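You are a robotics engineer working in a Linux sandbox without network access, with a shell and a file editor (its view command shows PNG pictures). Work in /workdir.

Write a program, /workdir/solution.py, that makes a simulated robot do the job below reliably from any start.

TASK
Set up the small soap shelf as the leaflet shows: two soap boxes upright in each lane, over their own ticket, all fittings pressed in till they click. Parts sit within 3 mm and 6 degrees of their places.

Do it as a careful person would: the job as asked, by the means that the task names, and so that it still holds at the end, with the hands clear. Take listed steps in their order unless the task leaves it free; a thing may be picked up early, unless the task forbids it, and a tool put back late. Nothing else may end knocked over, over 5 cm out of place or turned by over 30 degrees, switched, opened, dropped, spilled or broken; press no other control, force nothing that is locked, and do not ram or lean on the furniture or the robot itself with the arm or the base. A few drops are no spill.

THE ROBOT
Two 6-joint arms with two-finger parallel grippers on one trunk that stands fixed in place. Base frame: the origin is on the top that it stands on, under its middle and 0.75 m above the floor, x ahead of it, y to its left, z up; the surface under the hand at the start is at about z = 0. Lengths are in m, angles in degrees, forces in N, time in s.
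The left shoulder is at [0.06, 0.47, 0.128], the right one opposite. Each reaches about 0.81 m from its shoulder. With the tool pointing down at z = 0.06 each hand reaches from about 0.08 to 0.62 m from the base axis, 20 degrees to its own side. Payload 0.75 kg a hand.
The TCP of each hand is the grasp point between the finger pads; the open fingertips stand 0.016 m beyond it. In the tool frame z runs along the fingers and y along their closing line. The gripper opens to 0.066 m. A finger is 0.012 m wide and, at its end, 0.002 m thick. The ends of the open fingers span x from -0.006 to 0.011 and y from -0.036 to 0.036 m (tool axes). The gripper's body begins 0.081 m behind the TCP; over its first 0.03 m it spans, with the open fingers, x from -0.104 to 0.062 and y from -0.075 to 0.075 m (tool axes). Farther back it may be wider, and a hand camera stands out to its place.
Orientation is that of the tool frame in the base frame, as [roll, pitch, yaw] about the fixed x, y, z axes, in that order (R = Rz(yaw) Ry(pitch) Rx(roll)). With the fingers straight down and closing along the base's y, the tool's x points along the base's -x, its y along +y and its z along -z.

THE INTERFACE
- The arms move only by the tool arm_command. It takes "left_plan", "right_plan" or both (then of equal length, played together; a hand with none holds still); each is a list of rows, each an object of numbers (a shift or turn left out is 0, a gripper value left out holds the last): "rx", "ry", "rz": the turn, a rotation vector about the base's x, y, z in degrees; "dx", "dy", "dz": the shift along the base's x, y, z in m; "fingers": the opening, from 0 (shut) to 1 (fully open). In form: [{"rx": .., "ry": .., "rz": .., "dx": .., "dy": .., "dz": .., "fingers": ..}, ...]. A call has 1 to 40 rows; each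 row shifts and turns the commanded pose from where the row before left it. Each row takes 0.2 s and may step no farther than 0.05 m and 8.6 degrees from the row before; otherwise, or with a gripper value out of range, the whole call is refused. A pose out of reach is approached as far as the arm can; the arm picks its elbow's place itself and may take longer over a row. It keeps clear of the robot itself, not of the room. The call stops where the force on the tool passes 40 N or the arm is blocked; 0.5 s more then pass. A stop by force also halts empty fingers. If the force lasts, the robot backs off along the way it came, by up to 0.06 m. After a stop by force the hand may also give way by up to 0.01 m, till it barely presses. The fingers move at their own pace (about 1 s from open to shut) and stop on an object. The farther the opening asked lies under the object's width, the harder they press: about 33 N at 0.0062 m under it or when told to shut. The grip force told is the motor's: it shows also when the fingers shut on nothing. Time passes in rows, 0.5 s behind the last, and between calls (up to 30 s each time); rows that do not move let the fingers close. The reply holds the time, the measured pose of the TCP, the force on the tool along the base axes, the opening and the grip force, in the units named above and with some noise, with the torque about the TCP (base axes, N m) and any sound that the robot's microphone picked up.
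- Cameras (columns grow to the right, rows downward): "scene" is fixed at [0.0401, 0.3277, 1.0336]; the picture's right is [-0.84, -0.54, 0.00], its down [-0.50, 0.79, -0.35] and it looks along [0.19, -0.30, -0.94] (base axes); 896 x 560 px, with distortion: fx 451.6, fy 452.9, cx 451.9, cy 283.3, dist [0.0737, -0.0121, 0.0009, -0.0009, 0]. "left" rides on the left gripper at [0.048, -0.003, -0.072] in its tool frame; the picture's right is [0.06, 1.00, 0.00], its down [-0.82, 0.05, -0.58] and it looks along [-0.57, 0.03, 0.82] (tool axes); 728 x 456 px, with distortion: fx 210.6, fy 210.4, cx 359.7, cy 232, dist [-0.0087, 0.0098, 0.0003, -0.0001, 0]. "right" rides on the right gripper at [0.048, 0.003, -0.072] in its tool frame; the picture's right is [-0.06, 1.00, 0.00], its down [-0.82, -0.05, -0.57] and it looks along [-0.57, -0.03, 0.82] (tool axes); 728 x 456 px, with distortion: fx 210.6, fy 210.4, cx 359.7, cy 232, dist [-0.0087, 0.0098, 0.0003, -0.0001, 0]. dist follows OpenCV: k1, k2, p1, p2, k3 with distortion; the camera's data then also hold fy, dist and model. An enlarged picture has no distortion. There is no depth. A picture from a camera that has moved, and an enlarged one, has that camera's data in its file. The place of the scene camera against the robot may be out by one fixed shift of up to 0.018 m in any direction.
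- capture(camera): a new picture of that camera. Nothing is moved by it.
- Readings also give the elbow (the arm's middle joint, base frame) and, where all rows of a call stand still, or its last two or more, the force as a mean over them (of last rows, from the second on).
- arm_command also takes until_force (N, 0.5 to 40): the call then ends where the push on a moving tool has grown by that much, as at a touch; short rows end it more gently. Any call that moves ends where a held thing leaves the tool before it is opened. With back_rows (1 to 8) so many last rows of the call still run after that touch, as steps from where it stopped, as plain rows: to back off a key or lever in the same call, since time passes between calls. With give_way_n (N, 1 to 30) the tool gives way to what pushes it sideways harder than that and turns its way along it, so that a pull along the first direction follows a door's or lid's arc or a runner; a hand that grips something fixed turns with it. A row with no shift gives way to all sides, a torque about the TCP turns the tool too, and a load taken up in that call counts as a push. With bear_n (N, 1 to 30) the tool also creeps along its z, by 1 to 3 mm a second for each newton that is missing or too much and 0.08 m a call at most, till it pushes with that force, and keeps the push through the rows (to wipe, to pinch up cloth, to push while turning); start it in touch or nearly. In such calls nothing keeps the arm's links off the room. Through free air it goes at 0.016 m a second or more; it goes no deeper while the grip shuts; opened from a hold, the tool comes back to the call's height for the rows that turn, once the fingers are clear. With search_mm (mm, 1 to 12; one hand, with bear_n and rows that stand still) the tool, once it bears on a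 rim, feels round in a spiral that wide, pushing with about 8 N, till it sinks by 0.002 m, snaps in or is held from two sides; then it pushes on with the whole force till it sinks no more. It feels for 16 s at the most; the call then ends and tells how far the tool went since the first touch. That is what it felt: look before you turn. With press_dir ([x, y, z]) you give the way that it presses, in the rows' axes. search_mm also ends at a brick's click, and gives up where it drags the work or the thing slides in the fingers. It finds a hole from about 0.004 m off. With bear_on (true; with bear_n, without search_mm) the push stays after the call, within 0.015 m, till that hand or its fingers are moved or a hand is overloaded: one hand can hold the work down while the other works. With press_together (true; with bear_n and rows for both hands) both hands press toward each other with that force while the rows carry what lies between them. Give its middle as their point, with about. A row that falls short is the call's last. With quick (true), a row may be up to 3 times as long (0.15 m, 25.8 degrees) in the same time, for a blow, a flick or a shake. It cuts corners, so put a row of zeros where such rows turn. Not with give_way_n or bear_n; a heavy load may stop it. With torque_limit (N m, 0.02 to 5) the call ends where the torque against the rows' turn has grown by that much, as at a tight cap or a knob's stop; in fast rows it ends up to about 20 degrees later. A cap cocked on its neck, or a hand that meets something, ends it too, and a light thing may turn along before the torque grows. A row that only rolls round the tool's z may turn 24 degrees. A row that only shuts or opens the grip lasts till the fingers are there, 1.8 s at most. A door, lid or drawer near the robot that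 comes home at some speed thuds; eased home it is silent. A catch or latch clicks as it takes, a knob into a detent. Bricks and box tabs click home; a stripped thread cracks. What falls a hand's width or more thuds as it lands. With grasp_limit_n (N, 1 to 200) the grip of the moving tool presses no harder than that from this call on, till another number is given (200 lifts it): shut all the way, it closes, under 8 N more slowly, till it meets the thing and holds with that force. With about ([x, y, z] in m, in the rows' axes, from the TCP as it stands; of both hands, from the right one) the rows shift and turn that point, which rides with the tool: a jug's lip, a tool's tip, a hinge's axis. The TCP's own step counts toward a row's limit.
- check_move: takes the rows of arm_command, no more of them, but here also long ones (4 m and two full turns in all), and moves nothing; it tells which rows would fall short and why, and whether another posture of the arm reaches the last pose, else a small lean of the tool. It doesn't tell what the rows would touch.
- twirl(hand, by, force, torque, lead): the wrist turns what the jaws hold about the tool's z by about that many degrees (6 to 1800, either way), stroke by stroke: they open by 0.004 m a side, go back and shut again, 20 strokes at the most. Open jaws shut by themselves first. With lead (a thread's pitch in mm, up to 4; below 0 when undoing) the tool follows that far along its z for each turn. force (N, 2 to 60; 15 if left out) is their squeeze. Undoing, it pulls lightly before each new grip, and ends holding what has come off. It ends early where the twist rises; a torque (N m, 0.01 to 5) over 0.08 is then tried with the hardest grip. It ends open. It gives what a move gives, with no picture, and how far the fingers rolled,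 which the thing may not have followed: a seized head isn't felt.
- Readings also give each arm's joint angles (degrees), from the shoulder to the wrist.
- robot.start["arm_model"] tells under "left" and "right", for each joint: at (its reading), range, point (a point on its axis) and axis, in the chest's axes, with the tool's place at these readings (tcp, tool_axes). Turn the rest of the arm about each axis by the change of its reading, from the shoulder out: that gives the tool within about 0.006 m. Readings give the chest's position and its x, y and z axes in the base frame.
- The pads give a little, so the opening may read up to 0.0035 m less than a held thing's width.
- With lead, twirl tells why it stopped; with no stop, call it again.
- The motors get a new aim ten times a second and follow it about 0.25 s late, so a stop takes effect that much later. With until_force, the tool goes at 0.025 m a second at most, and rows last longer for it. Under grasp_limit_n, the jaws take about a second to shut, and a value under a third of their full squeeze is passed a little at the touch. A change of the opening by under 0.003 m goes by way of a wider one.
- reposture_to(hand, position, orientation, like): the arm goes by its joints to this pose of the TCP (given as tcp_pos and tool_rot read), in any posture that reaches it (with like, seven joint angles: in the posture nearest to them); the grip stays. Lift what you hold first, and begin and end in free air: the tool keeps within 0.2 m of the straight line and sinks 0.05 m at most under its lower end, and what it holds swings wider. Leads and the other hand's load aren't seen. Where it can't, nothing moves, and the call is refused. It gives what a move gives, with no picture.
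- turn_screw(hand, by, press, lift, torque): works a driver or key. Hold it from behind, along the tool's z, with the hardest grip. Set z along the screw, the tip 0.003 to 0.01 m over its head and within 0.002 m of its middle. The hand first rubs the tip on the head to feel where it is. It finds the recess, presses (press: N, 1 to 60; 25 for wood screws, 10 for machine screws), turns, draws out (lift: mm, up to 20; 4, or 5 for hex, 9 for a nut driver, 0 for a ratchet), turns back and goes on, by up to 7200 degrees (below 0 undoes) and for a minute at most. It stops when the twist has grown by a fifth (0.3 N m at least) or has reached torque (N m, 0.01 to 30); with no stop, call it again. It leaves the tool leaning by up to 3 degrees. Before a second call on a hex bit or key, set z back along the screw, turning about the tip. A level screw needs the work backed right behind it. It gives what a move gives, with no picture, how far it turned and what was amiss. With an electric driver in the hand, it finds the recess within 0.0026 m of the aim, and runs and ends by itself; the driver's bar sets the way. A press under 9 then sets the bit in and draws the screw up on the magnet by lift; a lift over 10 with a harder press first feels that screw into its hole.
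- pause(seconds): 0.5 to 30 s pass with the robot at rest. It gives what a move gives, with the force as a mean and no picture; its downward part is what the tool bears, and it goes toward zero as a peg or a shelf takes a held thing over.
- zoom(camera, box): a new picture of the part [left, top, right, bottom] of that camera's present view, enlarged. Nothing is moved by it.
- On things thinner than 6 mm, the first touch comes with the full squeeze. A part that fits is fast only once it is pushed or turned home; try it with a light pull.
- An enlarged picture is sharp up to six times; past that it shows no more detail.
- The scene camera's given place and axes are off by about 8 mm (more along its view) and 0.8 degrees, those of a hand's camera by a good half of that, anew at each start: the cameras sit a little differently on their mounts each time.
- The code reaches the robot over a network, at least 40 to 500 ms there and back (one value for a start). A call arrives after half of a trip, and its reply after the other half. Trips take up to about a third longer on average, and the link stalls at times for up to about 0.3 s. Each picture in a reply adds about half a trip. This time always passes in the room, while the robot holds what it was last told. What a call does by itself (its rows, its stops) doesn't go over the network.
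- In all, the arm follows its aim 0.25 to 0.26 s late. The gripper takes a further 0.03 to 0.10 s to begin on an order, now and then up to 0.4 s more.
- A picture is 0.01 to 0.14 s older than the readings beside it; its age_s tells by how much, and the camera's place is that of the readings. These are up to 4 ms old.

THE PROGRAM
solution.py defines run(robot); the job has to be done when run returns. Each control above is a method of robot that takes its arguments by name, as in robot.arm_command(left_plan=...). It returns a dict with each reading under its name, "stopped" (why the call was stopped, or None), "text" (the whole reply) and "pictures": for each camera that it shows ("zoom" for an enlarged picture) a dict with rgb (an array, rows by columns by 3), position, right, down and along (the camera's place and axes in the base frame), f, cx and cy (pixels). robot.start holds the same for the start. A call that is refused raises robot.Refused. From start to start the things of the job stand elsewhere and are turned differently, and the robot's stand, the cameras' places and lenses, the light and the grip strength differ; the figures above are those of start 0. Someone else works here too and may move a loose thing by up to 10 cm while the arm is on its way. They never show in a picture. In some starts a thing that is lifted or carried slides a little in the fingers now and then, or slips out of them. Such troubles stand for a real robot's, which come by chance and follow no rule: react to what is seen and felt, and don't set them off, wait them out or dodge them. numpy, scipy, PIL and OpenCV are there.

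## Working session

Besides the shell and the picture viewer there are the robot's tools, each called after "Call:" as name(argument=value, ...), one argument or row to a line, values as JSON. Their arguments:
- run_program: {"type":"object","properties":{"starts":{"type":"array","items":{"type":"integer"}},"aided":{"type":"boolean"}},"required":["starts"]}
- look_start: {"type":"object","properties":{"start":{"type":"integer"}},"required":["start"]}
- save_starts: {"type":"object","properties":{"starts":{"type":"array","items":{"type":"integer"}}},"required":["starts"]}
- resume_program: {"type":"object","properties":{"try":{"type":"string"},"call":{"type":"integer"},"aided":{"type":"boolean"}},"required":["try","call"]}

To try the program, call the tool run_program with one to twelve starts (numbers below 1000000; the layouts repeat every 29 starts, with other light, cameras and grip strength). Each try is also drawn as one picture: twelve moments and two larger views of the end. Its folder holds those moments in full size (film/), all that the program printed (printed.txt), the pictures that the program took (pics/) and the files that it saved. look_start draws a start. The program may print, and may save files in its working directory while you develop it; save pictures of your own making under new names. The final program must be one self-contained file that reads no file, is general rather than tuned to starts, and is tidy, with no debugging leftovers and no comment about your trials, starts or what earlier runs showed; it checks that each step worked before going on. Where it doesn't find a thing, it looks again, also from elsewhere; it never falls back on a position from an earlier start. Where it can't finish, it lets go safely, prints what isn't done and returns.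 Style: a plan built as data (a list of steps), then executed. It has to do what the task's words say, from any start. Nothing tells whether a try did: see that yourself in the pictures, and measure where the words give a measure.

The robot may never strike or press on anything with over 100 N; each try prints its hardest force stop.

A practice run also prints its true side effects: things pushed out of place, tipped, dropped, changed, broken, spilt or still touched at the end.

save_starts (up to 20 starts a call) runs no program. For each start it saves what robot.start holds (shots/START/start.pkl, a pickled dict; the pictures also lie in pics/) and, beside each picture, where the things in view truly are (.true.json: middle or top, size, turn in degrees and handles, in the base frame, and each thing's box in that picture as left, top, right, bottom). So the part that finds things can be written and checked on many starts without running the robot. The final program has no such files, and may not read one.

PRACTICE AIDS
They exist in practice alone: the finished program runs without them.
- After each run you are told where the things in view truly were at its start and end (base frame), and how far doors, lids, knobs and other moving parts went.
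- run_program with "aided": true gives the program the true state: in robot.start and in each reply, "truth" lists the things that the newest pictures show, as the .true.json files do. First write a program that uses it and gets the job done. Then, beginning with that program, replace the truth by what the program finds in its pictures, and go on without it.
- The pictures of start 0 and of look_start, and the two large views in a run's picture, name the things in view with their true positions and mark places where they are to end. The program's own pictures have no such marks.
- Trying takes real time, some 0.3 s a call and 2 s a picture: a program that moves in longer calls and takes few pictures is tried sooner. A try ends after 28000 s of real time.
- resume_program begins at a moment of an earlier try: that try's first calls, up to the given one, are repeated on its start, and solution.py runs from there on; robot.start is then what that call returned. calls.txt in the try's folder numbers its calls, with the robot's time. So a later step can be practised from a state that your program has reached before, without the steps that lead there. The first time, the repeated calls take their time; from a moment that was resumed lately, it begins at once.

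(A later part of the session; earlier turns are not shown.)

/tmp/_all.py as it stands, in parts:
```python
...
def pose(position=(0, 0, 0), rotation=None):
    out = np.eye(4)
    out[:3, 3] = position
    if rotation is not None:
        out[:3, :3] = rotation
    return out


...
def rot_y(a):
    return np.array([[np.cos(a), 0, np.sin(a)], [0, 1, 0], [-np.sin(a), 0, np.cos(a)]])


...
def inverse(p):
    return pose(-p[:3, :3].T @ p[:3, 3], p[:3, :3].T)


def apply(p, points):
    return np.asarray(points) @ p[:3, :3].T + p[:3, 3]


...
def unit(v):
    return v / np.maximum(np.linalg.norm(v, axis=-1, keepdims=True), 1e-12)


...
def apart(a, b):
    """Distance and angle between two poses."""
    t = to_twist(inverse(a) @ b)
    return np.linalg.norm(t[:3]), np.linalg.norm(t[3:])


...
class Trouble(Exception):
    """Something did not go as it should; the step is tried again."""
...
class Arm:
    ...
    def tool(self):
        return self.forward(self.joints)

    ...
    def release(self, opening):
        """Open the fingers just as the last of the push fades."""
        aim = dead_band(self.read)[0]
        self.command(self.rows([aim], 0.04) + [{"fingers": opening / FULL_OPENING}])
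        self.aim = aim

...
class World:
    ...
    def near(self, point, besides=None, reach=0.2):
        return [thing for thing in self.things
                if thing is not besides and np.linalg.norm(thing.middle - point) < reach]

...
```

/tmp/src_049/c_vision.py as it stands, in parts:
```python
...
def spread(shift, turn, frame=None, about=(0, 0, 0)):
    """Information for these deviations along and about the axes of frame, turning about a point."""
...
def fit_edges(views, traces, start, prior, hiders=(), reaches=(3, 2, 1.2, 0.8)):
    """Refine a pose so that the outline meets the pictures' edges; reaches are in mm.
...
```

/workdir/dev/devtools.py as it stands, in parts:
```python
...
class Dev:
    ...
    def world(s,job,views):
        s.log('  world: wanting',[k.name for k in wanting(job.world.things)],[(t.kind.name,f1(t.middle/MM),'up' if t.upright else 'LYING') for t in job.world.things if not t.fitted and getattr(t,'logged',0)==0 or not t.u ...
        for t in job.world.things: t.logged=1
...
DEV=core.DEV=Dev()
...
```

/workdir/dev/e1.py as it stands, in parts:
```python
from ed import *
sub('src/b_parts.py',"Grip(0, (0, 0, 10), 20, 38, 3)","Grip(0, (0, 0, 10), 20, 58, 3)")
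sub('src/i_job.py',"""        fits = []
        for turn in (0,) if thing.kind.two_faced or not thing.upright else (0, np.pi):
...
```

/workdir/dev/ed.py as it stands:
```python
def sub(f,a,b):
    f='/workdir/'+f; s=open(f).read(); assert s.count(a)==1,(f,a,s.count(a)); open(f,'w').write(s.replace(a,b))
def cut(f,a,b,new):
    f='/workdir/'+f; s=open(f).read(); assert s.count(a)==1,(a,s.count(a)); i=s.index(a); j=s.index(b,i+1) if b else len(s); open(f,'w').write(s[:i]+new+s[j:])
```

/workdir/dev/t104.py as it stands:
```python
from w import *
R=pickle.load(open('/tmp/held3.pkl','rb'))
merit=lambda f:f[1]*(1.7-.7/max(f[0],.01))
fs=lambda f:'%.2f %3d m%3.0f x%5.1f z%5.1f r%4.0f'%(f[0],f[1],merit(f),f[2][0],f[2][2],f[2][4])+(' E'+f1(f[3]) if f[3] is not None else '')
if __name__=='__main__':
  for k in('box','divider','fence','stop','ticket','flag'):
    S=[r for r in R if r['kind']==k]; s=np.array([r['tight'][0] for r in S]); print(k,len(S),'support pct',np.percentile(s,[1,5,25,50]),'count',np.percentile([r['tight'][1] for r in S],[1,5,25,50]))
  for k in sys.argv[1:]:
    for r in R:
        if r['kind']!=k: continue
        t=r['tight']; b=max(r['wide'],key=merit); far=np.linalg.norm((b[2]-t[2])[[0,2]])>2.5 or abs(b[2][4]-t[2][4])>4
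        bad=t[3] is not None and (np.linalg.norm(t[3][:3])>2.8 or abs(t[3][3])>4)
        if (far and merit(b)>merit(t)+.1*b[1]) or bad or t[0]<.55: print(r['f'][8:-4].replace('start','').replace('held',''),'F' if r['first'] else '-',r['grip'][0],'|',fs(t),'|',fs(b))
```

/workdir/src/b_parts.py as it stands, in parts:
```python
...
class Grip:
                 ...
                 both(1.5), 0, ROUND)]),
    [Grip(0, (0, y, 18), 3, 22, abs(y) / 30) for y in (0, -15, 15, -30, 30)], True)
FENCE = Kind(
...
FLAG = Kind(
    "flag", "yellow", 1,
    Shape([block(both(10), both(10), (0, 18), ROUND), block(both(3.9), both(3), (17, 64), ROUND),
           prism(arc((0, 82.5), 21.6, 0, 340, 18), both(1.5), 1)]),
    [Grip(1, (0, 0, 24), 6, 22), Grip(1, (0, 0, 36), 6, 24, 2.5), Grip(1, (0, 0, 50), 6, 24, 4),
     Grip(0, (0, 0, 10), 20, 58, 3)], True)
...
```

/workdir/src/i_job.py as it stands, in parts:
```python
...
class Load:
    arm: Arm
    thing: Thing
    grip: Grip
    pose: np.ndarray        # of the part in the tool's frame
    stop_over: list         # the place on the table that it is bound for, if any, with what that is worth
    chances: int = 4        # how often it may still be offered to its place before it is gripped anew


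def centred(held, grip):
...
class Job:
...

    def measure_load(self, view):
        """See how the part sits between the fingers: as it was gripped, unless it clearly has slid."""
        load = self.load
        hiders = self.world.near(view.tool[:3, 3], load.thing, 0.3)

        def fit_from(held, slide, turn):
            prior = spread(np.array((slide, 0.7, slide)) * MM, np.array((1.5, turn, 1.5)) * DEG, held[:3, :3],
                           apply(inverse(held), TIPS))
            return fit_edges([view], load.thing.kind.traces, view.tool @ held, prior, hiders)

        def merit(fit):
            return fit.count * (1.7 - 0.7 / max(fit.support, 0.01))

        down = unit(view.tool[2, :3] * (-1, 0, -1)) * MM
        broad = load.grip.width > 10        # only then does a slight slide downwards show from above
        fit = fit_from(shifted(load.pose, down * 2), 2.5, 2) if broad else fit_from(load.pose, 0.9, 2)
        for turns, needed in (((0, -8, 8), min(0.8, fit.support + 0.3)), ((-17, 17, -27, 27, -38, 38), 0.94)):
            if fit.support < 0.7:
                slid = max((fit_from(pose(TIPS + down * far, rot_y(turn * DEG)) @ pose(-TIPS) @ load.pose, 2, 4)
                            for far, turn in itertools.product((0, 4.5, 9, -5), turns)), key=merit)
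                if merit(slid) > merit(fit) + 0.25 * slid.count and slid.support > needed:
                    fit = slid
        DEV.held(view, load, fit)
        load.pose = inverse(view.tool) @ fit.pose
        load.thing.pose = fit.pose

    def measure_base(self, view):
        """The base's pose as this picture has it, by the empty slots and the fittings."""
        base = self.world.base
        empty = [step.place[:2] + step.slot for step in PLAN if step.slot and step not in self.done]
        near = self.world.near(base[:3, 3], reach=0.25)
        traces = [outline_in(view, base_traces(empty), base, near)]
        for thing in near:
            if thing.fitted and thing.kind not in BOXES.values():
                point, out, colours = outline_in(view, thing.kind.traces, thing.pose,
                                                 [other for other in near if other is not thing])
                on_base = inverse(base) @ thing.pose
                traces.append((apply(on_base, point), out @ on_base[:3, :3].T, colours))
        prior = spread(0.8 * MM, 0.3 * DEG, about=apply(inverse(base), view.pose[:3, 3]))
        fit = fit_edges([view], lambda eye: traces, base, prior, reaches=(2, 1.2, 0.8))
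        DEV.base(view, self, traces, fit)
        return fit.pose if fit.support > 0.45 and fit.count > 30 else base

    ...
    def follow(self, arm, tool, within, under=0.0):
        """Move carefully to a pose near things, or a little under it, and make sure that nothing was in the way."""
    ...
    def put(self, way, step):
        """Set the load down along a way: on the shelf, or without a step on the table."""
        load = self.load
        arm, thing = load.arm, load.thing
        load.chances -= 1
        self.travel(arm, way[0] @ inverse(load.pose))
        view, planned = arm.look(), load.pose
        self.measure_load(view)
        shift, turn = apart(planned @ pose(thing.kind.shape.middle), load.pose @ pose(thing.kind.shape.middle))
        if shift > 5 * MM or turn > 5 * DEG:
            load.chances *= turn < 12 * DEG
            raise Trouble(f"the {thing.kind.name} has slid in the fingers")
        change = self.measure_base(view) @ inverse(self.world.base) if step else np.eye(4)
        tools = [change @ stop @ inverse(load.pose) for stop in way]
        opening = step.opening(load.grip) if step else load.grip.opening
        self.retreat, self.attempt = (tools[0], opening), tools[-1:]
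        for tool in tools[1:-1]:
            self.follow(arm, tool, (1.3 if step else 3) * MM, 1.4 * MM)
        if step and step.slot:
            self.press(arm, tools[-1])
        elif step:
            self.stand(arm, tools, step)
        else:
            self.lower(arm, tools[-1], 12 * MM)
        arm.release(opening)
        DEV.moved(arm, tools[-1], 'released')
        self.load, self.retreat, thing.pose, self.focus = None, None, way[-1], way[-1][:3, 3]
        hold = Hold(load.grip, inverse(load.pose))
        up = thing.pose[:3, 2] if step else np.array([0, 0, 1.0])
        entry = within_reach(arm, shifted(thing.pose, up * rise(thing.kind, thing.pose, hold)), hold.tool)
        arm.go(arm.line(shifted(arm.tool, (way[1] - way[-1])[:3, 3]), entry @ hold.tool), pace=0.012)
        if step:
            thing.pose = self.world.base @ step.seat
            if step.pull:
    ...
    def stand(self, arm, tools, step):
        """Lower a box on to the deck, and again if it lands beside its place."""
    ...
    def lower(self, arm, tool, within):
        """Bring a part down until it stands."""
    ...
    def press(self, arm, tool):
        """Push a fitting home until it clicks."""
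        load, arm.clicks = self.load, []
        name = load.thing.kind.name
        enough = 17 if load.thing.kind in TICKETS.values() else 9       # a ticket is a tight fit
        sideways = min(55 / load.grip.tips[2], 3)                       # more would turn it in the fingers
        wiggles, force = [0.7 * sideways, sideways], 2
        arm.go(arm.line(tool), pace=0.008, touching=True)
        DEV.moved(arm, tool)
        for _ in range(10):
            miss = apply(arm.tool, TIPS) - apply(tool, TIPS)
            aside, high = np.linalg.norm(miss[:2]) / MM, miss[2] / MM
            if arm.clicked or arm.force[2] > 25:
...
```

```bash
cd /workdir/dev; cat > t107.py <<'EOF'
from t104 import *
def pen(f): return abs(f[2][4])/200+np.linalg.norm(f[2][[0,2]])/70
for r in R:
    t=r['tight']; b=max(r['wide'],key=lambda f:merit(f)-pen(f)*f[1])
    old=t[0]<.86 and merit(b)-pen(b)*b[1]>merit(t)+.08*b[1] and b[0]>min(.9,max(t[0]+.3,.75))
    ok=t[0]<.8 and merit(b)-pen(b)*b[1]>merit(t)+.12*b[1] and b[0]>min(.92,max(t[0]+.3,.82))
    if ok or old or (t[0]<.45 and r['kind']!='flag'): print('SLID' if ok else ('old ' if old else 'lost'),r['kind'],r['f'][8:-4].replace('start','').replace('held',''),'F' if r['first'] else '-',r['grip'][0],'|',fs(t),'|',fs(b))
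EOF
python3 t107.py
```

```text
SLID stop 016_3/434 F 0 | 0.74  84 m 63 x  0.4 z  0.3 r   0 | 0.97  84 m 82 x  0.3 z  0.8 r   0
SLID flag 017_1/581 - 1 | 0.38  27 m -4 x -0.0 z -0.0 r   0 | 0.86  54 m 48 x -2.6 z -7.1 r  -2
old  fence 017_2/195 F 1 | 0.85  40 m 35 x  0.5 z  0.3 r  -0 E[2.0 0.2 -3.7 -0.3] | 1.00  49 m 49 x -0.3 z  3.3 r   2 E[1.0 0.2 -0.8 -1.8]
old  ticket 017_4/615 F 0 | 0.67   8 m  5 x -0.8 z  0.9 r  -0 | 0.92  11 m 10 x -0.4 z -0.5 r  -1
SLID stop 018_5/504 F 0 | 0.59  55 m 28 x  1.7 z  0.8 r  -1 | 0.98  93 m 92 x  2.1 z  3.4 r   1
old  ticket 018_6/610 - 0 | 0.81  63 m 52 x -0.2 z  0.6 r  -1 | 1.00  79 m 79 x -3.4 z -2.2 r  15
old  divider 019_16/131 F 0 | 0.84 105 m 91 x -0.6 z  0.1 r  -2 E[0.0 1.0 -5.1 -2.2] | 0.95 121 m116 x -1.1 z  6.9 r  -1 E[-0.1 -1.0 1.4 -1.1]
old  fence 019_16/223 F 1 | 0.83  39 m 33 x -0.2 z  0.2 r  -0 E[0.1 -0.7 -1.1 -0.4] | 0.94  44 m 42 x -0.8 z  3.0 r  -0 E[0.0 -0.7 1.8 -0.6]
old  divider 019_17/126 F 0 | 0.85 104 m 91 x -0.7 z -0.1 r  -1 E[-0.5 -1.8 0.9 -1.6] | 0.93 114 m108 x -2.2 z  1.6 r  -1 E[-0.5 -1.0 3.1 -0.9]
old  fence 019_17/236 F 1 | 0.71  35 m 25 x -1.4 z -0.2 r  -0 | 0.91  41 m 38 x -1.7 z -2.6 r   0
old  stop 019_8/427 F 0 | 0.83  48 m 41 x  0.2 z -0.2 r   0 | 0.91  53 m 50 x  1.4 z -0.3 r  -2
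old  fence 019_9/159 F 1 | 0.81  43 m 36 x -0.9 z -0.1 r  -1 | 0.93  50 m 47 x -2.1 z  4.0 r  -2
SLID fence 019_9/175 F 1 | 0.80  47 m 39 x  0.5 z  0.5 r  -0 E[0.2 1.2 -3.4 0.3] | 0.93  55 m 52 x -0.1 z  5.5 r  -4 E[0.4 1.2 1.7 -3.4]
SLID ticket 029_8/567 - 0 | 0.58  43 m 21 x -0.8 z  0.7 r  -0 | 0.99  74 m 73 x -2.3 z -1.0 r   8
SLID box 030_12/241 - 1 | 0.31  34 m-18 x  3.5 z  3.8 r  -1 E[-8.5 0.5 6.5 34.0] | 1.00  92 m 92 x -1.6 z -1.2 r -34 E[-1.6 0.6 0.1 1.6]
SLID box 030_12/244 - 1 | 0.53  51 m 19 x -0.1 z  0.1 r  -1 E[-4.3 0.9 0.1 21.0] | 0.99  90 m 89 x -2.8 z  0.4 r -21 E[-1.5 0.8 0.6 0.6]
old  box 030_12/247 - 1 | 0.84  79 m 68 x -0.4 z  0.4 r  -1 E[-1.6 -2.0 1.3 5.4] | 0.95  87 m 84 x -0.3 z -0.6 r  -7 E[-0.7 -2.2 0.2 0.0]
SLID box 030_12/260 - 1 | 0.49  47 m 13 x -5.5 z  2.2 r  -0 E[-0.7 -1.4 8.2 33.3] | 0.98  99 m 98 x -0.2 z -1.8 r -35 E[-1.4 -1.4 -0.4 -0.7]
SLID ticket 030_12/574 - 0 | 0.63  51 m 30 x -0.0 z  0.3 r  -0 E[-2.0 2.7 3.7 8.9] | 0.99  79 m 78 x -2.2 z -1.6 r   9 E[-1.9 0.5 1.8 0.2]
old  fence 030_13/194 F 1 | 0.78  50 m 40 x -0.4 z  0.2 r  -0 | 0.90  56 m 52 x -1.3 z  1.7 r   4
old  ticket 030_13/548 - 0 | 0.84  41 m 35 x -0.0 z  0.3 r   0 | 0.92  45 m 42 x  0.1 z  0.0 r   0
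old  fence 032_11/208 F 1 | 0.82  45 m 38 x -0.4 z  0.1 r  -0 | 0.91  52 m 48 x -1.7 z  4.6 r   1
old  fence 032_11/224 F 1 | 0.70  38 m 27 x -0.1 z  0.1 r  -0 E[0.9 0.3 1.1 -0.4] | 0.91  51 m 48 x -2.0 z  0.4 r   2 E[-1.3 0.4 1.4 -2.3]
old  flag 032_11/607 - 1 | 0.83  40 m 34 x -0.1 z -0.0 r  -0 | 0.98  51 m 50 x -2.3 z  9.6 r  -2
SLID flag 032_11/626 - 1 | 0.40  19 m -1 x  0.4 z  0.3 r  -1 | 0.96  80 m 78 x -2.8 z -6.3 r  27
old  divider 032_12/146 F 0 | 0.84 107 m 93 x -0.2 z -0.3 r  -0 E[0.5 -0.2 1.0 0.0] | 0.93 116 m110 x -1.1 z -0.7 r   1 E[0.4 1.0 0.9 0.0]
old  fence 032_15/198 F 1 | 0.83  50 m 43 x -0.5 z -0.0 r  -0 E[0.9 -0.8 1.0 -0.7] | 0.92  55 m 51 x -1.0 z  2.2 r   0 E[1.6 -0.7 3.2 -0.5]
SLID stop 032_15/376 F 0 | 0.06   5 m-54 x -0.0 z  0.1 r   0 E[0.4 1.2 -4.6 12.9] | 0.94 112 m107 x -0.7 z  4.7 r -13 E[0.3 0.8 1.6 0.3]
old  ticket 032_15/488 F 0 | 0.81  56 m 47 x -1.1 z  1.2 r  -1 | 0.93  63 m 60 x -0.9 z  0.5 r  -2
SLID box 037_36/247 - 1 | 0.47  52 m 11 x -0.0 z  0.9 r  -4 E[2.0 -1.1 2.3 4.5] | 0.98 106 m105 x -0.9 z -0.4 r  -8 E[0.9 -1.1 1.0 0.0]
SLID stop 037_40/441 F 0 | 0.72  72 m 52 x -0.2 z  0.0 r  -3 E[-0.2 -0.1 -0.1 2.2] | 0.98 108 m107 x  0.3 z  2.2 r  -4 E[-0.1 -0.0 2.4 0.6]
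SLID stop 037_40/479 F 0 | 0.72  69 m 50 x -0.6 z -0.1 r  -3 E[-1.0 0.2 0.1 1.9] | 1.00  99 m 99 x -0.5 z  2.3 r  -4 E[-1.0 -0.1 2.7 0.7]
old  fence 037_42/179 F 1 | 0.80  49 m 41 x  0.1 z  0.2 r   1 | 0.92  55 m 51 x  2.3 z -1.6 r   1
SLID box 037_42/342 - 1 | 0.42  35 m  1 x  0.7 z -1.1 r  -1 E[-2.9 -1.2 0.7 4.6] | 0.94  76 m 72 x -0.4 z -2.9 r  -6 E[-1.2 -1.0 -0.9 3.0]
SLID box 037_42/364 F 1 | 0.73  61 m 45 x  0.4 z -1.4 r  -0 E[1.4 0.9 4.7 0.3] | 0.99  81 m 80 x  2.6 z -3.4 r  -1 E[-0.1 1.0 2.1 0.2]
old  divider 037_45/144 F 0 | 0.48  46 m 11 x -0.0 z  0.1 r  -0 E[-1.3 -1.5 -0.4 -0.4] | 0.80 121 m 99 x -2.9 z  6.9 r -18 E[-0.5 3.5 16.2 -18.2]
SLID ticket 037_45/518 F 1 | 0.17  12 m-30 x -0.5 z  2.5 r  -0 E[0.7 -2.6 -14.2 36.8] | 0.91  71 m 66 x -4.1 z  7.0 r -33 E[1.8 -1.7 -0.3 3.8]
SLID ticket 037_45/521 - 1 | 0.54  38 m 15 x -1.3 z  1.9 r  -1 E[-1.2 -1.6 0.7 21.0] | 0.94  73 m 70 x  3.4 z  1.0 r -18 E[2.2 -1.6 1.1 4.4]
old  divider 037_47/146 F 0 | 0.83 100 m 86 x -0.1 z -0.3 r  -0 E[-0.9 3.1 5.4 0.5] | 0.94 115 m110 x  3.6 z -3.3 r  -1 E[-0.9 -0.1 1.8 -0.1]
old  box 037_47/231 F 1 | 0.46  52 m 10 x  2.8 z  1.1 r   1 E[1.4 0.3 6.8 -1.0] | 0.81  87 m 73 x  4.1 z -5.5 r   0 E[0.0 -0.8 0.3 -0.2]
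SLID box 037_47/241 - 1 | 0.41  43 m -1 x  0.9 z  2.0 r  -1 E[-1.6 0.7 3.6 8.3] | 0.98 100 m 99 x -1.3 z -1.0 r  -9 E[0.5 0.4 1.4 0.9]
old  stop 037_47/474 F 0 | 0.83  63 m 54 x  0.5 z -0.3 r   2 | 1.00  76 m 76 x  2.5 z -2.9 r   0
SLID stop 037_47/486 - 0 | 0.36  27 m -6 x -0.2 z -0.8 r  -0 | 0.98  62 m 61 x -0.3 z -2.6 r -11
SLID stop 037_48/468 F 0 | 0.58  45 m 23 x  1.2 z  0.4 r  -3 | 1.00  76 m 76 x -1.7 z  6.2 r  -8
SLID stop 037_48/471 - 0 | 0.78  59 m 47 x -0.3 z  0.7 r  -0 | 1.00  76 m 76 x -1.9 z  5.7 r  -2
old  stop 037_48/491 F 0 | 0.86  77 m 68 x  0.4 z  1.1 r  -0 | 0.97  85 m 83 x -0.1 z  3.3 r  -0
SLID ticket 041_45/518 F 1 | 0.36  25 m -6 x -1.6 z  4.4 r  -0 E[-0.7 -1.0 -5.3 19.0] | 0.91  69 m 64 x -1.9 z  3.7 r -21 E[2.0 -0.8 -0.7 -0.8]
old  ticket 041_45/521 - 1 | 0.84  66 m 57 x  0.3 z  3.0 r  -1 E[3.0 -1.8 1.0 1.7] | 0.91  73 m 68 x  1.1 z  2.7 r  -5 E[4.0 -1.8 1.0 -1.8]
SLID box 043_59/335 F 1 | 0.63  57 m 34 x  0.5 z  5.4 r  -0 E[-0.0 -2.2 -5.3 0.8] | 0.99  93 m 92 x  0.1 z 11.0 r  -0 E[0.4 -1.3 0.3 0.3]
old  divider 043_60/161 - 0 | 0.72 104 m 76 x  0.0 z  0.1 r  -2 E[0.9 0.9 1.7 -0.3] | 0.91 136 m126 x  1.0 z  2.4 r  -9 E[1.1 -1.7 3.6 -8.0]
old  stop 043_60/448 F 0 | 0.84  84 m 73 x -0.0 z  1.1 r  -0 E[-0.4 0.5 -0.1 -0.0] | 0.96  90 m 87 x -0.7 z  3.0 r  -0 E[-0.3 -0.2 1.8 0.2]
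SLID stop 043_60/468 F 0 | 0.70  62 m 43 x -0.1 z  0.0 r  -2 | 0.96  88 m 85 x -0.1 z  2.4 r  -4
SLID stop 043_60/503 - 0 | 0.14  14 m-46 x -0.2 z  0.1 r  -0 E[-0.2 1.9 1.6 9.9] | 1.00 100 m100 x -2.2 z  0.3 r -10 E[-0.1 -1.4 2.7 0.3]
SLID box 043_61/369 F 1 | 0.73  67 m 50 x  0.8 z  6.8 r  -0 E[-0.5 -0.2 -2.6 0.9] | 0.97  92 m 90 x  1.5 z  9.7 r  -2 E[-0.1 -0.4 0.3 0.3]
old  stop 043_61/499 F 0 | 0.82  42 m 36 x  0.1 z -0.0 r   0 | 0.96  49 m 48 x  2.8 z -1.7 r  -3
old  flag 043_61/633 F 1 | 0.86  54 m 48 x -0.0 z -0.1 r  -0 | 0.91  61 m 57 x -1.5 z  0.8 r   4
old  divider 043_64/185 F 0 | 0.83 102 m 87 x -0.0 z -0.0 r   1 E[0.6 0.1 -0.5 -1.4] | 0.94 103 m 98 x  0.8 z  0.6 r  -1 E[0.8 1.1 0.1 -1.4]
SLID stop 043_64/572 - 0 | 0.22  22 m-32 x -0.2 z  0.4 r  -0 E[-0.9 3.5 2.9 9.6] | 0.95  86 m 82 x -3.6 z -1.7 r  -9 E[-0.6 -0.5 1.2 1.1]
old  stop 047_66/442 F 0 | 0.82  51 m 43 x  1.1 z  0.3 r   2 | 0.92  56 m 52 x  2.4 z  0.9 r  -1
SLID stop 047_66/478 F 0 | 0.66  61 m 39 x -0.2 z -0.1 r  -1 E[-0.2 -0.1 -0.3 2.5] | 0.96  88 m 85 x  0.0 z  2.9 r  -4 E[-0.2 0.0 3.0 0.3]
old  flag 047_66/594 F 0 | 0.25  31 m-36 x  1.1 z  1.7 r   0 | 0.76  99 m 77 x  4.8 z  6.7 r   4
old  divider 047_69/113 F 0 | 0.75  86 m 66 x  0.2 z  0.0 r   0 E[-0.9 -0.6 0.0 -0.1] | 0.90  94 m 87 x  0.2 z -0.2 r   0 E[0.4 -0.6 -0.2 -3.2]
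SLID flag 047_69/604 F 1 | 0.54  42 m 17 x -0.1 z  0.0 r  -0 | 0.86  61 m 54 x -0.8 z  1.2 r   1
old  fence 047_70/164 F 1 | 0.86  48 m 42 x -0.4 z -0.0 r   0 E[-1.6 -0.2 1.9 -0.4] | 0.91  51 m 48 x -0.9 z  0.8 r  -0 E[-2.1 -0.2 2.7 -0.1]
SLID stop 047_71/498 F 1 | 0.68  54 m 36 x -1.3 z  3.1 r  -1 E[-0.3 0.4 0.3 4.6] | 0.96  77 m 75 x -1.6 z  4.1 r  -6 E[0.5 0.4 2.5 -0.1]
lost divider 049_22/163 F 0 | 0.33  29 m-12 x  0.9 z  0.0 r   0 | 0.60  32 m 17 x  2.7 z  0.6 r  20
lost divider 049_22/171 - 0 | 0.24  18 m-21 x  0.1 z  0.1 r   1 | 0.49  27 m  7 x  2.8 z  4.6 r  42
lost divider 049_22/176 - 0 | 0.29  16 m-12 x  0.0 z -0.0 r  -1 | 0.47  42 m  8 x  3.4 z  2.6 r -25
lost divider 049_22/181 - 0 | 0.30  17 m-10 x -0.2 z -0.1 r  -0 | 0.56  35 m 15 x  7.4 z  2.6 r  61
old  fence 049_22/235 F 1 | 0.84  49 m 43 x -0.3 z  0.2 r  -0 | 0.92  54 m 50 x -1.0 z  2.8 r  -2
old  fence 049_22/346 - 1 | 0.84  51 m 44 x -0.8 z -0.1 r  -0 | 0.95  60 m 58 x -0.7 z -1.2 r  -1
old  fence 049_25/180 F 1 | 0.83  49 m 42 x -0.2 z  0.1 r   0 | 0.92  56 m 52 x -1.3 z  0.2 r   2
old  fence 049_25/197 F 1 | 0.78  51 m 41 x -0.3 z -0.2 r  -0 | 0.90  57 m 53 x -2.5 z  0.8 r   2
old  stop 049_25/482 F 0 | 0.84  52 m 45 x  0.2 z -0.1 r   0 | 0.95  57 m 55 x  2.9 z -2.8 r  -3
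old  fence 049_28/170 F 1 | 0.80  45 m 37 x -0.3 z  0.2 r  -1 | 0.93  54 m 51 x -1.5 z  4.5 r   3
old  fence 049_28/204 F 1 | 0.83  50 m 43 x -0.0 z  0.2 r  -0 | 0.93  57 m 54 x -1.2 z  3.5 r   4
SLID box 049_28/380 - 1 | 0.44  48 m  5 x -0.1 z -0.6 r   0 | 0.97  89 m 87 x -5.0 z  1.4 r -40
SLID box 049_28/386 - 1 | 0.37  40 m -8 x  1.0 z -2.9 r   1 | 0.97  89 m 87 x -4.4 z  0.7 r -36
SLID box 049_28/398 - 1 | 0.57  62 m 30 x  0.3 z -0.6 r   0 | 0.89  85 m 78 x -6.7 z  5.2 r -22
SLID box 049_28/410 - 1 | 0.65  69 m 43 x -0.4 z  0.5 r  -0 | 1.00  98 m 98 x -5.1 z  5.3 r -13
```

```bash
cd /workdir/dev; cat ed.py; cat > e200.py <<'EOF'
from ed import *
cut('src/i_job.py','    def measure_load(self, view):','    def measure_base(self, view):','''    def measure_load(self, view):
        """See how the part sits between the fingers: as it was gripped, unless it clearly has slid."""
        load = self.load
        hiders = self.world.near(view.tool[:3, 3], load.thing, 0.3)
        down = unit(view.tool[2, :3] * (-1, 0, -1)) * MM

        def fit_from(far, turn, slide, swing, reaches=(3, 2, 1.2, 0.8)):
            held = pose(TIPS + down * far, rot_y(turn * DEG)) @ pose(-TIPS) @ load.pose
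            prior = spread(np.array((slide, 0.7, slide)) * MM, np.array((1.5, swing, 1.5)) * DEG, held[:3, :3],
                           apply(inverse(held), TIPS))
            return fit_edges([view], load.thing.kind.traces, view.tool @ held, prior, hiders, reaches)

        def merit(fit):
            at_tips = pose(apply(inverse(load.pose), TIPS))
            shift, turn = apart(view.tool @ load.pose @ at_tips, fit.pose @ at_tips)
            return fit.count * (1.7 - 0.7 / max(fit.support, 0.01) - shift / (70 * MM) - turn / (200 * DEG))

        broad = load.grip.width > 10        # only then does a slight slide downwards show from above
        fit = fit_from(0 if load.seen else 2, 0, 2.5, 2) if broad else fit_from(0, 0, 0.9, 2)
        if fit.support < 0.8:
            guesses = [(2, 0), (9, 0), (-5, 0)] + [(3, sign * turn) for turn in (12, 25, 40, 60, 88) for sign in (1, -1)]
            slid = max((fit_from(far, turn, 4, 8, (4, 3, 2, 1.2, 0.8)) for far, turn in guesses), key=merit)
            if merit(slid) > merit(fit) + 0.14 * slid.count and slid.support > np.clip(fit.support + 0.3, 0.82, 0.92):
                fit = slid
        DEV.held(view, load, fit)
        load.seen = fit.support > 0.4 or load.thing.kind is FLAG        # whose disc hides much of it
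        if load.seen:
            load.pose = inverse(view.tool) @ fit.pose
        load.thing.pose = view.tool @ load.pose

''')
sub('src/i_job.py','''    chances: int = 4        # how often it may still be offered to its place before it is gripped anew
''','''    chances: int = 4        # how often it may still be offered to its place before it is gripped anew
    seen: bool = False      # whether the last picture bore its pose out
''')
sub('src/i_job.py','''        self.measure_load(view)
        shift, turn =''','''        self.measure_load(view)
        if step and not load.seen:
            load.chances = 0
            raise Trouble(f"the {thing.kind.name} cannot be made out between the fingers")
        shift, turn =''')
sub('src/b_parts.py','''[Grip(0, (0, y, 18), 3, 22, abs(y) / 30) for y in (0, -15, 15, -30, 30)]''','''[Grip(0, (0, y, 18), 3, 22, abs(y) / 2.5) for y in (0, -15, 15, -30, 30)]''')
EOF
python3 e200.py; grep -n "def fit_edges" -A32 ../src/c_vision.py; cat t82.py; grep -n "def held" -A22 devtools.py
```

```text
def sub(f,a,b):
    f='/workdir/'+f; s=open(f).read(); assert s.count(a)==1,(f,a,s.count(a)); open(f,'w').write(s.replace(a,b))
def cut(f,a,b,new):
    f='/workdir/'+f; s=open(f).read(); assert s.count(a)==1,(a,s.count(a)); i=s.index(a); j=s.index(b,i+1) if b else len(s); open(f,'w').write(s[:i]+new+s[j:])
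231:def fit_edges(views, traces, start, prior, hiders=(), reaches=(3, 2, 1.2, 0.8)):
232-    """Refine a pose so that the outline meets the pictures' edges; reaches are in mm.
233-
234-    Blur and shade make a thing look a little larger or smaller all round, which is fitted too."""
235-    placed, swell = start, 0.0
236-    prior = np.pad(prior, (0, 1)) + np.diag([0] * 6 + [0.5 ** -2])
237-    for far in reaches:
238-        found = [edges for view in views if (edges := edges_in(view, traces, placed, hiders, far, swell))]
239-        if not found:
240-            return Fit(start, 0.0, 0, np.zeros((6, 6)))
241-        for width in (1.5, 1.0, 0.7, 0.6):
242-            weight, pull, met = 0, prior @ np.r_[to_twist(inverse(placed) @ start), -swell], []
243-            for view, point, edge, normal, clear, reach, scale in found:
244-                to_camera = inverse(view.pose) @ placed
245-                error = ((edge - view.pixels(apply(to_camera, point))) * normal).sum(1) - swell
246-                trust = clear * np.maximum(1 - (error / (width * reach + 0.3)) ** 2, 0) ** 2 / (1 + 0.5 * reach) ** 2
247-                rates = np.c_[pixel_rates(view, to_camera, point, normal), np.ones(len(point))]
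248-                weight, pull = weight + (rates.T * trust) @ rates, pull + (rates.T * trust) @ error
249-                met += list(clear & (np.abs(error) < np.maximum(1.0, 0.4 * MM * scale)))
250-            change = np.linalg.solve(weight + prior, pull)
251-            placed, swell = placed @ from_twist(change[:6]), swell + change[6]
252-    return Fit(placed, np.mean(met), sum(met), weight[:6, :6])
253-
254-
255-def slide_to_edges(views, traces, start, hiders=(), reach=20 * MM, turn=6 * DEG, step=1.5 * MM):
256-    """The level shift and turn of a pose that best lays its outline on the pictures' edges."""
257-    probes = []
258-    for view in views:
259-        point, out, colours = outline_in(view, traces, start, hiders)
260-        every = len(point) * len(views) // 300 + 1
261-        for colour in set(colours[::every]):
262-            own = np.flatnonzero(colours[::every] == colour) * every
263-            _, normal, scale = image_normals(view, inverse(view.pose) @ start, point[own], out[own])
from t56 import *
from t77 import err
import re
from multiprocessing import Pool
def nums(l,k=0): return np.array([float(x) for x in l.split('[')[k+1].split(']')[0].split()])
def one(a):
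    f,corr=a
    d=pickle.load(open(f,'rb'))
    if not d['truth']: return
    d,v,load,fit=remeasure.__globals__['remeasure2'](f)
    e=err(d,load.thing,fit.pose)
    if e is None or fit.support<.6: return
    e=fit.pose[:3,:3]@e; B=d['base'][:3,:3]; c=B@corr[:3]
    fw=unit(-v.tool[:3,0]*(1,1,0)); sh=SHOULDER*(1,1 if d['side']=='left' else -1,1); r=unit((v.tool[:3,3]-sh)*(1,1,0))
    return dict(f=f,kind=d['kind'].split()[-1],e=e,c=c,fw=fw,r=r,side=d['side'],B=B,tool=v.tool,t=tw(v.tool@d['pose'],fit.pose),corr=corr)
import t56
def remeasure2(f):
    d=pickle.load(open(f,'rb')); v=heldview(d); run=os.path.dirname(f); n=int(f.split('held')[-1][:-4])
    st=max(k for k in (int(s.split('state')[-1][:-4]) for s in glob.glob(run+'/state*.pkl')) if k<=n)
    S=pickle.load(open(f'{run}/state{st}.pkl','rb')); W=World(); W.base=S['base']; W.things=[Thing(KIND[k],p,ft) for k,p,ft in S['things'] if ft]
    K=KIND[d['kind']]; g=[g for g in K.grips if g.axis==d['grip'][0]][0]
    job=Job.__new__(Job); job.world=W; job.load=Load(None,Thing(K,np.eye(4)),g,d['pose'],[]); out={}
    DEV.held=lambda view,load,fit: out.update(fit=fit)
    job.measure_load(v); DEV.truth=d['truth']; DEV.job=job; DEV.tbase=None
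    return d,v,job.load,out['fit']
t56.remeasure2=remeasure2
if __name__=='__main__':
    J=[]
    for run in sorted(glob.glob('../runs/03[027]_*')+glob.glob('../runs/043_*')):
        H=sorted(glob.glob(run+'/held*.pkl'),key=lambda f:int(f.split('held')[-1][:-4])); L=open(run+'/log.txt').read().split('\n')
        I=[i for i,l in enumerate(L) if l.startswith('  held')]
        if len(I)!=len(H): print('skip',run); continue
        J+=[(f,nums(L[i+1])) for f,i in zip(H,I) if L[i+1].startswith('  base')]
    with Pool(2) as p: R=[r for r in p.map(one,J,10) if r]
    pickle.dump(R,open('/tmp/held_eval2.pkl','wb')); print(len(R))
36:    def held(s,view,load,fit):
37-        pickle.dump(dict(side=load.arm.side,kind=load.thing.kind.name,pose=load.pose,tool=view.tool,cam=view.pose,opening=view.opening,gains=load.arm.gains,truth=s.truth,base=s.job.world.base,grip=(load.grip.axis,load.grip.tips),rgb=cv2.imencode('.png',np.uint8(np.clip(view.raw*view.balance+.5,0,255)))[1],focal=view.focal,centre=view.centre,empty=np.packbits(view.empty)),open(f'held{s.calls()}.pkl','wb'))
38-        s.log(f'  held {fit.support:.2f} {fit.count} {f1(tw(view.tool@load.pose,fit.pose))} open {load.arm.opening:.1f}'+s.true(load.thing,fit.pose)); s.img=draw(view,load.thing.kind.traces,fit.pose); s.save('b',s.img)
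39-    def base(s,view,job,traces,fit):
40-        at=np.eye(4); at[:3,3]=apply(inverse(job.world.base),view.tool[:3,3])*(1,1,0)
41-        s.log(f'  base {fit.support:.2f} {fit.count} {f1(tw(job.world.base@at,fit.pose@at))}'); s.save('b',draw(view,lambda eye:traces,fit.pose,(),img=s.img,col=(255,0,255)))
42-    def moved(s,arm,tool,heard=''):
43-        R=s.frame[:3,:3]; s.log(f'    at {f1((apply(arm.tool,TIPS)-apply(tool,TIPS))@R/MM)} {f1(turn_between(tool,arm.tool)@R/DEG)} F {f1(arm.force@R)} {heard.strip()}')
44-    def world(s,job,views):
45-        s.log('  world: wanting',[k.name for k in wanting(job.world.things)],[(t.kind.name,f1(t.middle/MM),'up' if t.upright else 'LYING') for t in job.world.things if not t.fitted and getattr(t,'logged',0)==0 or not t.upright])
46-        for t in job.world.things: t.logged=1
47-    def trouble(s,job,t):
48-        s.log(f'  TROUBLE at call {s.calls()}: {t}; open {job.busy.opening:.1f} tips {f1(apply(job.busy.tool,TIPS)/MM)}')
49-        if getattr(s,'stop',0): raise SystemExit
50-    def gripped(s,arm,grip): s.log(f'  gripped {arm.opening:.1f} of {grip.width} F {arm.reply[arm.side+"_grip_force"]}')
51-    def check(s,view,job,thing,seen):
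52-        s.log(f'  check {seen:.2f}'+s.true(thing,thing.pose)); s.save('c',draw(view,thing.kind.traces,thing.pose,job.world.near(thing.middle,thing)))
53-DEV=core.DEV=Dev()
54-class Counted:
55-    def __init__(s,robot,n=0): s.r=robot; s.n=n; s.start=robot.start; s.Refused=robot.Refused; s.rec=open('rec.pkl','wb')
56-    def __getattr__(s,k):
57-        def call(**kw):
58-            s.n+=1; t0=time.time(); r=getattr(s.r,k)(**kw)
```

```bash
cd /workdir/dev; cat > e201.py <<'EOF'
from ed import *
sub('src/i_job.py','''        for tool in tools[1:-1]:
            self.follow(arm, tool, (1.3 if step else 3) * MM, 1.4 * MM)
        if step and step.slot:
            self.press(arm, tools[-1])
        elif step:
            self.stand(arm, tools, step)
        else:
            self.lower(arm, tools[-1], 12 * MM)
        arm.release(opening)
''','''        arm.clicks = []
        try:
            for tool in tools[1:-1]:
                self.follow(arm, tool, (1.3 if step else 3) * MM, 1.4 * MM)
            if step and step.slot:
                self.press(arm, tools[-1])
            elif step:
                self.stand(arm, tools, step)
            else:
                self.lower(arm, tools[-1], 12 * MM)
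        except Trouble:
            if not (step and step.slot and arm.clicked):    # a fitting that has clicked is home all the same
                raise
        arm.release(opening)
''')
sub('src/i_job.py','''        load, arm.clicks = self.load, []
        name = load.thing.kind.name
''','''        load, name = self.load, self.load.thing.kind.name
''')
EOF
python3 e201.py; cd ..; for s in 24 20; do echo == $s; cat runs/049_*$s/printed.txt | head -20; done; ls runs | tail -12
```

```text
== 24
At the lavender box at -84, -18 mm on the base: something is in the way of the hand.
At the lavender box at -84, -18 mm on the base: something is in the way of the hand.
At the olive box at 0, 13.5 mm on the base: the olive box has slid in the fingers.
At the orange box at 84, 13.5 mm on the base: the orange box has slid in the fingers.
At the flag at 134, -65 mm on the base: the flag has slid in the fingers.
20 of 20 parts are in place.
cpu 126
== 20
At the olive box at 0, -18 mm on the base: the hand has met something on its way down.
20 of 20 parts are in place.
cpu 123
047_start71
047_start72
048_start67
049_start20
049_start21
049_start22
049_start23
049_start24
049_start25
049_start26
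049_start27
049_start28
```

```bash
cd /workdir; grep -n -B16 "TROUBLE" runs/049_*24/log.txt | cut -c1-170 | head -120
```

```text
127-    at [-0.1 -0.1 2.2] [0.2 -0.2 -0.2] F [0.0 -0.5 -0.4] released
128-#9 call 229 t=377 the lavender box at -84, -18 mm on the base right final from [116.7 -213.2 25.9] tips (0, 0, 30) slant 20/20
129-  seen 0.94 131 [-0.0 0.6 -0.3 -0.0 0.3 -1.0]
130-    at [0.4 0.5 -0.3] [0.1 -0.3 0.2] F [-0.3 0.1 2.2] 
131-    at [-0.2 -0.3 -0.6] [0.1 0.2 -0.2] F [-0.0 0.4 2.8] 
132-    at [0.2 -0.3 -0.1] [-0.0 0.1 0.1] F [-1.1 0.2 2.3] 
133-  gripped 29.3 of 30 F 32.3
134-  held 0.99 95 [-0.3 -0.0 -0.5 -0.1 0.0 0.4] open 29.3
135-  base 0.76 534 [-0.1 -0.2 -0.6 0.0 -0.1 0.0]
136-    at [-0.9 0.7 3.5] [0.2 0.3 0.3] F [9.0 -5.4 -2.3] 
137-    at [1.6 -0.7 -7.3] [-0.4 -0.6 -0.1] F [-3.0 1.9 1.4] 
138-    at [0.3 0.7 1.9] [0.0 -0.1 -0.1] F [7.8 -4.2 -3.1] 
139-    at [2.4 -0.7 -12.7] [-0.4 -0.9 -0.1] F [-4.5 3.5 0.1] 
140-    at [-0.4 0.3 3.6] [0.1 -0.2 0.0] F [5.2 -3.5 -2.2] 
141-    at [-0.2 -1.2 -4.1] [-0.5 -0.2 -0.0] F [-5.0 3.7 0.1] 
142-    at [-1.5 0.2 6.9] [0.1 0.1 0.0] F [-3.0 1.6 0.4] 
143:  TROUBLE at call 247: something is in the way of the hand; open 29.3 tips [359.1 83.8 86.9]
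--
162-    at [-0.6 -1.0 -0.4] [0.0 -0.0 0.2] F [-6.9 4.0 -1.2] 
163-    at [0.7 -1.0 -0.5] [-0.1 -0.2 0.1] F [5.5 -3.2 1.4] 
164-    at [0.7 -0.9 -0.6] [-0.1 -0.2 0.1] F [2.7 -1.9 3.9] 
165-    again
166-    at [-0.2 0.3 0.2] [0.1 0.0 -0.0] F [7.7 -5.4 -2.4] 
167-    at [0.5 -1.0 -4.2] [-0.3 -0.6 0.1] F [-2.7 2.1 1.0] 
168-    at [-1.8 -0.8 5.3] [-0.2 -0.3 -0.1] F [7.1 -5.3 -1.9] 
169-    at [0.6 0.1 -2.2] [-0.4 -0.5 -0.0] F [-1.8 -0.1 0.9] 
170-    at [-0.3 1.4 -0.6] [-0.0 -0.1 -0.1] F [-10.0 5.7 -0.1] 
171-    at [0.3 1.4 -1.0] [-0.0 0.2 -0.3] F [0.6 0.1 4.6] 
172-    at [0.7 1.3 -1.0] [-0.1 0.1 -0.3] F [-4.0 2.0 7.4] 
173-    again
174-    at [1.1 1.0 1.1] [-0.1 0.1 -0.1] F [9.2 -4.8 -1.5] 
175-    at [-1.7 0.1 1.7] [0.2 0.1 -0.1] F [8.7 -5.1 -2.6] 
176-    at [2.6 -1.6 -7.3] [-0.5 -0.9 -0.1] F [5.5 -4.4 -1.5] 
177-    at [-1.1 1.1 5.8] [0.1 0.1 0.1] F [4.4 -4.1 -1.5] 
178:  TROUBLE at call 280: something is in the way of the hand; open 29.3 tips [359.4 83.5 71.5]
--
289-    at [-1.3 -0.3 -0.5] [0.1 0.2 -0.2] F [1.2 0.8 0.0] released
290-    at [-0.6 0.7 0.1] [-0.1 0.3 0.2] F [7.5 7.3 1.0] 
291-    at [-1.1 -0.5 0.3] [-0.3 -0.1 0.1] F [6.8 6.2 -0.2] 
292-    at [0.6 1.5 -0.9] [0.0 0.1 0.2] F [4.9 5.4 -0.3] 
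293-    at [-0.1 -0.3 -0.3] [0.0 0.1 -0.1] F [7.1 6.7 0.1] 
294-    at [-0.1 0.8 -0.2] [0.1 -0.3 0.0] F [5.9 7.4 -0.5] 
295-    at [1.3 -1.3 1.6] [0.0 0.0 0.0] F [-5.2 -4.5 -1.6] 
296-    at [-0.1 -0.1 -0.7] [0.0 0.0 -0.0] F [1.2 1.4 1.1] 
297-  check 0.81
298-#14 call 419 t=699 the olive box at 0, 13.5 mm on the base right final from [164.1 -114.3 25.9] tips (0, 0, 38) slant 20/23
299-  seen 0.93 196 [-1.0 0.3 -0.1 -0.2 0.1 -0.3]
300-    at [1.2 -0.7 0.5] [-0.1 0.0 0.2] F [0.1 -0.1 2.5] 
301-    at [-0.3 -0.9 -0.1] [-0.1 0.1 0.4] F [-0.7 -0.1 2.2] 
302-    at [-0.3 0.2 0.2] [0.2 -0.3 -0.3] F [-0.4 0.3 1.9] 
303-  gripped 29.3 of 30 F 32.9
304-  held 0.92 117 [-0.3 -0.2 -6.0 -0.3 0.4 -0.5] open 29.3
305:  TROUBLE at call 430: the olive box has slid in the fingers; open 29.3 tips [408.1 -3.2 122.3]
--
332-    at [0.5 0.4 0.2] [0.5 -0.1 0.2] F [-0.9 1.7 0.2] released
333-    at [0.7 0.4 -1.4] [-0.2 -0.0 -0.0] F [-7.3 5.6 -0.1] 
334-    at [-1.2 0.3 3.3] [0.0 0.2 0.1] F [-7.4 6.5 0.2] 
335-    at [-1.2 0.1 0.9] [0.1 0.3 0.1] F [-5.6 5.1 0.6] 
336-    at [1.5 -0.4 -2.7] [-0.2 -0.2 -0.3] F [-6.8 6.5 -1.5] 
337-    at [-0.1 0.4 1.1] [0.2 0.3 0.0] F [-0.1 -0.2 -2.6] 
338-    at [0.4 0.2 -1.0] [0.3 0.1 0.1] F [-6.8 7.7 -0.2] 
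339-    at [-0.4 -0.2 0.2] [-0.2 -0.1 -0.1] F [5.7 -6.8 -1.0] 
340-  check 0.74
341-#15 call 468 t=825 the orange box at 84, 13.5 mm on the base right final from [194.6 -332.4 25.9] tips (0, 0, 38) slant 5/13
342-  seen 0.98 205 [0.7 0.5 -0.1 -0.2 0.1 0.2]
343-    at [0.5 -1.1 -0.7] [-0.6 -0.3 -0.2] F [-1.0 -0.4 2.5] 
344-    at [1.1 0.7 -0.3] [0.0 -0.0 -0.1] F [0.3 -0.4 2.6] 
345-    at [0.0 -0.5 0.3] [0.1 0.1 -0.0] F [0.4 0.2 3.0] 
346-  gripped 29.3 of 30 F 33.0
347-  held 0.88 104 [-1.1 0.0 -6.0 0.0 0.9 -0.0] open 29.3
348:  TROUBLE at call 478: the orange box has slid in the fingers; open 29.3 tips [408.6 -83.7 121.3]
--
489-    at [0.3 0.2 1.4] [0.1 0.0 0.1] F [-0.4 -0.5 2.5] 
490-    at [0.4 -0.3 0.3] [0.1 0.0 0.1] F [-0.7 -0.0 2.3] 
491-    at [0.1 0.2 4.0] [0.2 0.3 -0.1] F [3.1 -1.2 7.9] 
492-    at [0.1 0.2 3.8] [0.2 0.3 -0.1] F [1.0 -1.1 8.1] 
493-    at [0.2 0.2 2.4] [0.1 0.3 -0.2] F [-3.5 2.3 11.2] 
494-    >> call 653 arm_command  : snap
495-    at [-0.1 0.2 -1.0] [0.1 0.3 -0.2] F [-5.5 3.1 15.0] 
496-    at [0.0 0.2 -0.9] [0.1 0.2 -0.2] F [-2.8 1.9 9.6] 
497-    at [0.0 0.3 -0.7] [0.2 0.2 -0.6] F [0.6 0.6 -0.5] released
498-#24 call 656 t=1149 the flag at 134, -65 mm on the base right final from [404.9 -425.7 51.9] tips (0, 0, 24) slant 10/10
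499-  seen 0.96 158 [-0.4 -0.1 -0.0 0.1 -0.2 -2.6]
500-    at [-1.0 0.3 1.4] [-0.0 0.1 -0.1] F [-0.9 -0.3 2.3] 
501-    at [-0.8 -0.1 0.2] [-0.0 0.3 0.3] F [-0.6 0.5 1.9] 
502-    at [-0.5 -0.1 -0.1] [0.1 -0.3 0.3] F [-0.0 0.5 2.6] 
503-  gripped 4.8 of 6 F 32.6
504-  held 0.93 93 [2.4 -0.5 -4.1 -0.3 -7.1 -2.8] open 4.8
505:  TROUBLE at call 666: the flag has slid in the fingers; open 4.8 tips [306.8 -135.4 91.0]
```

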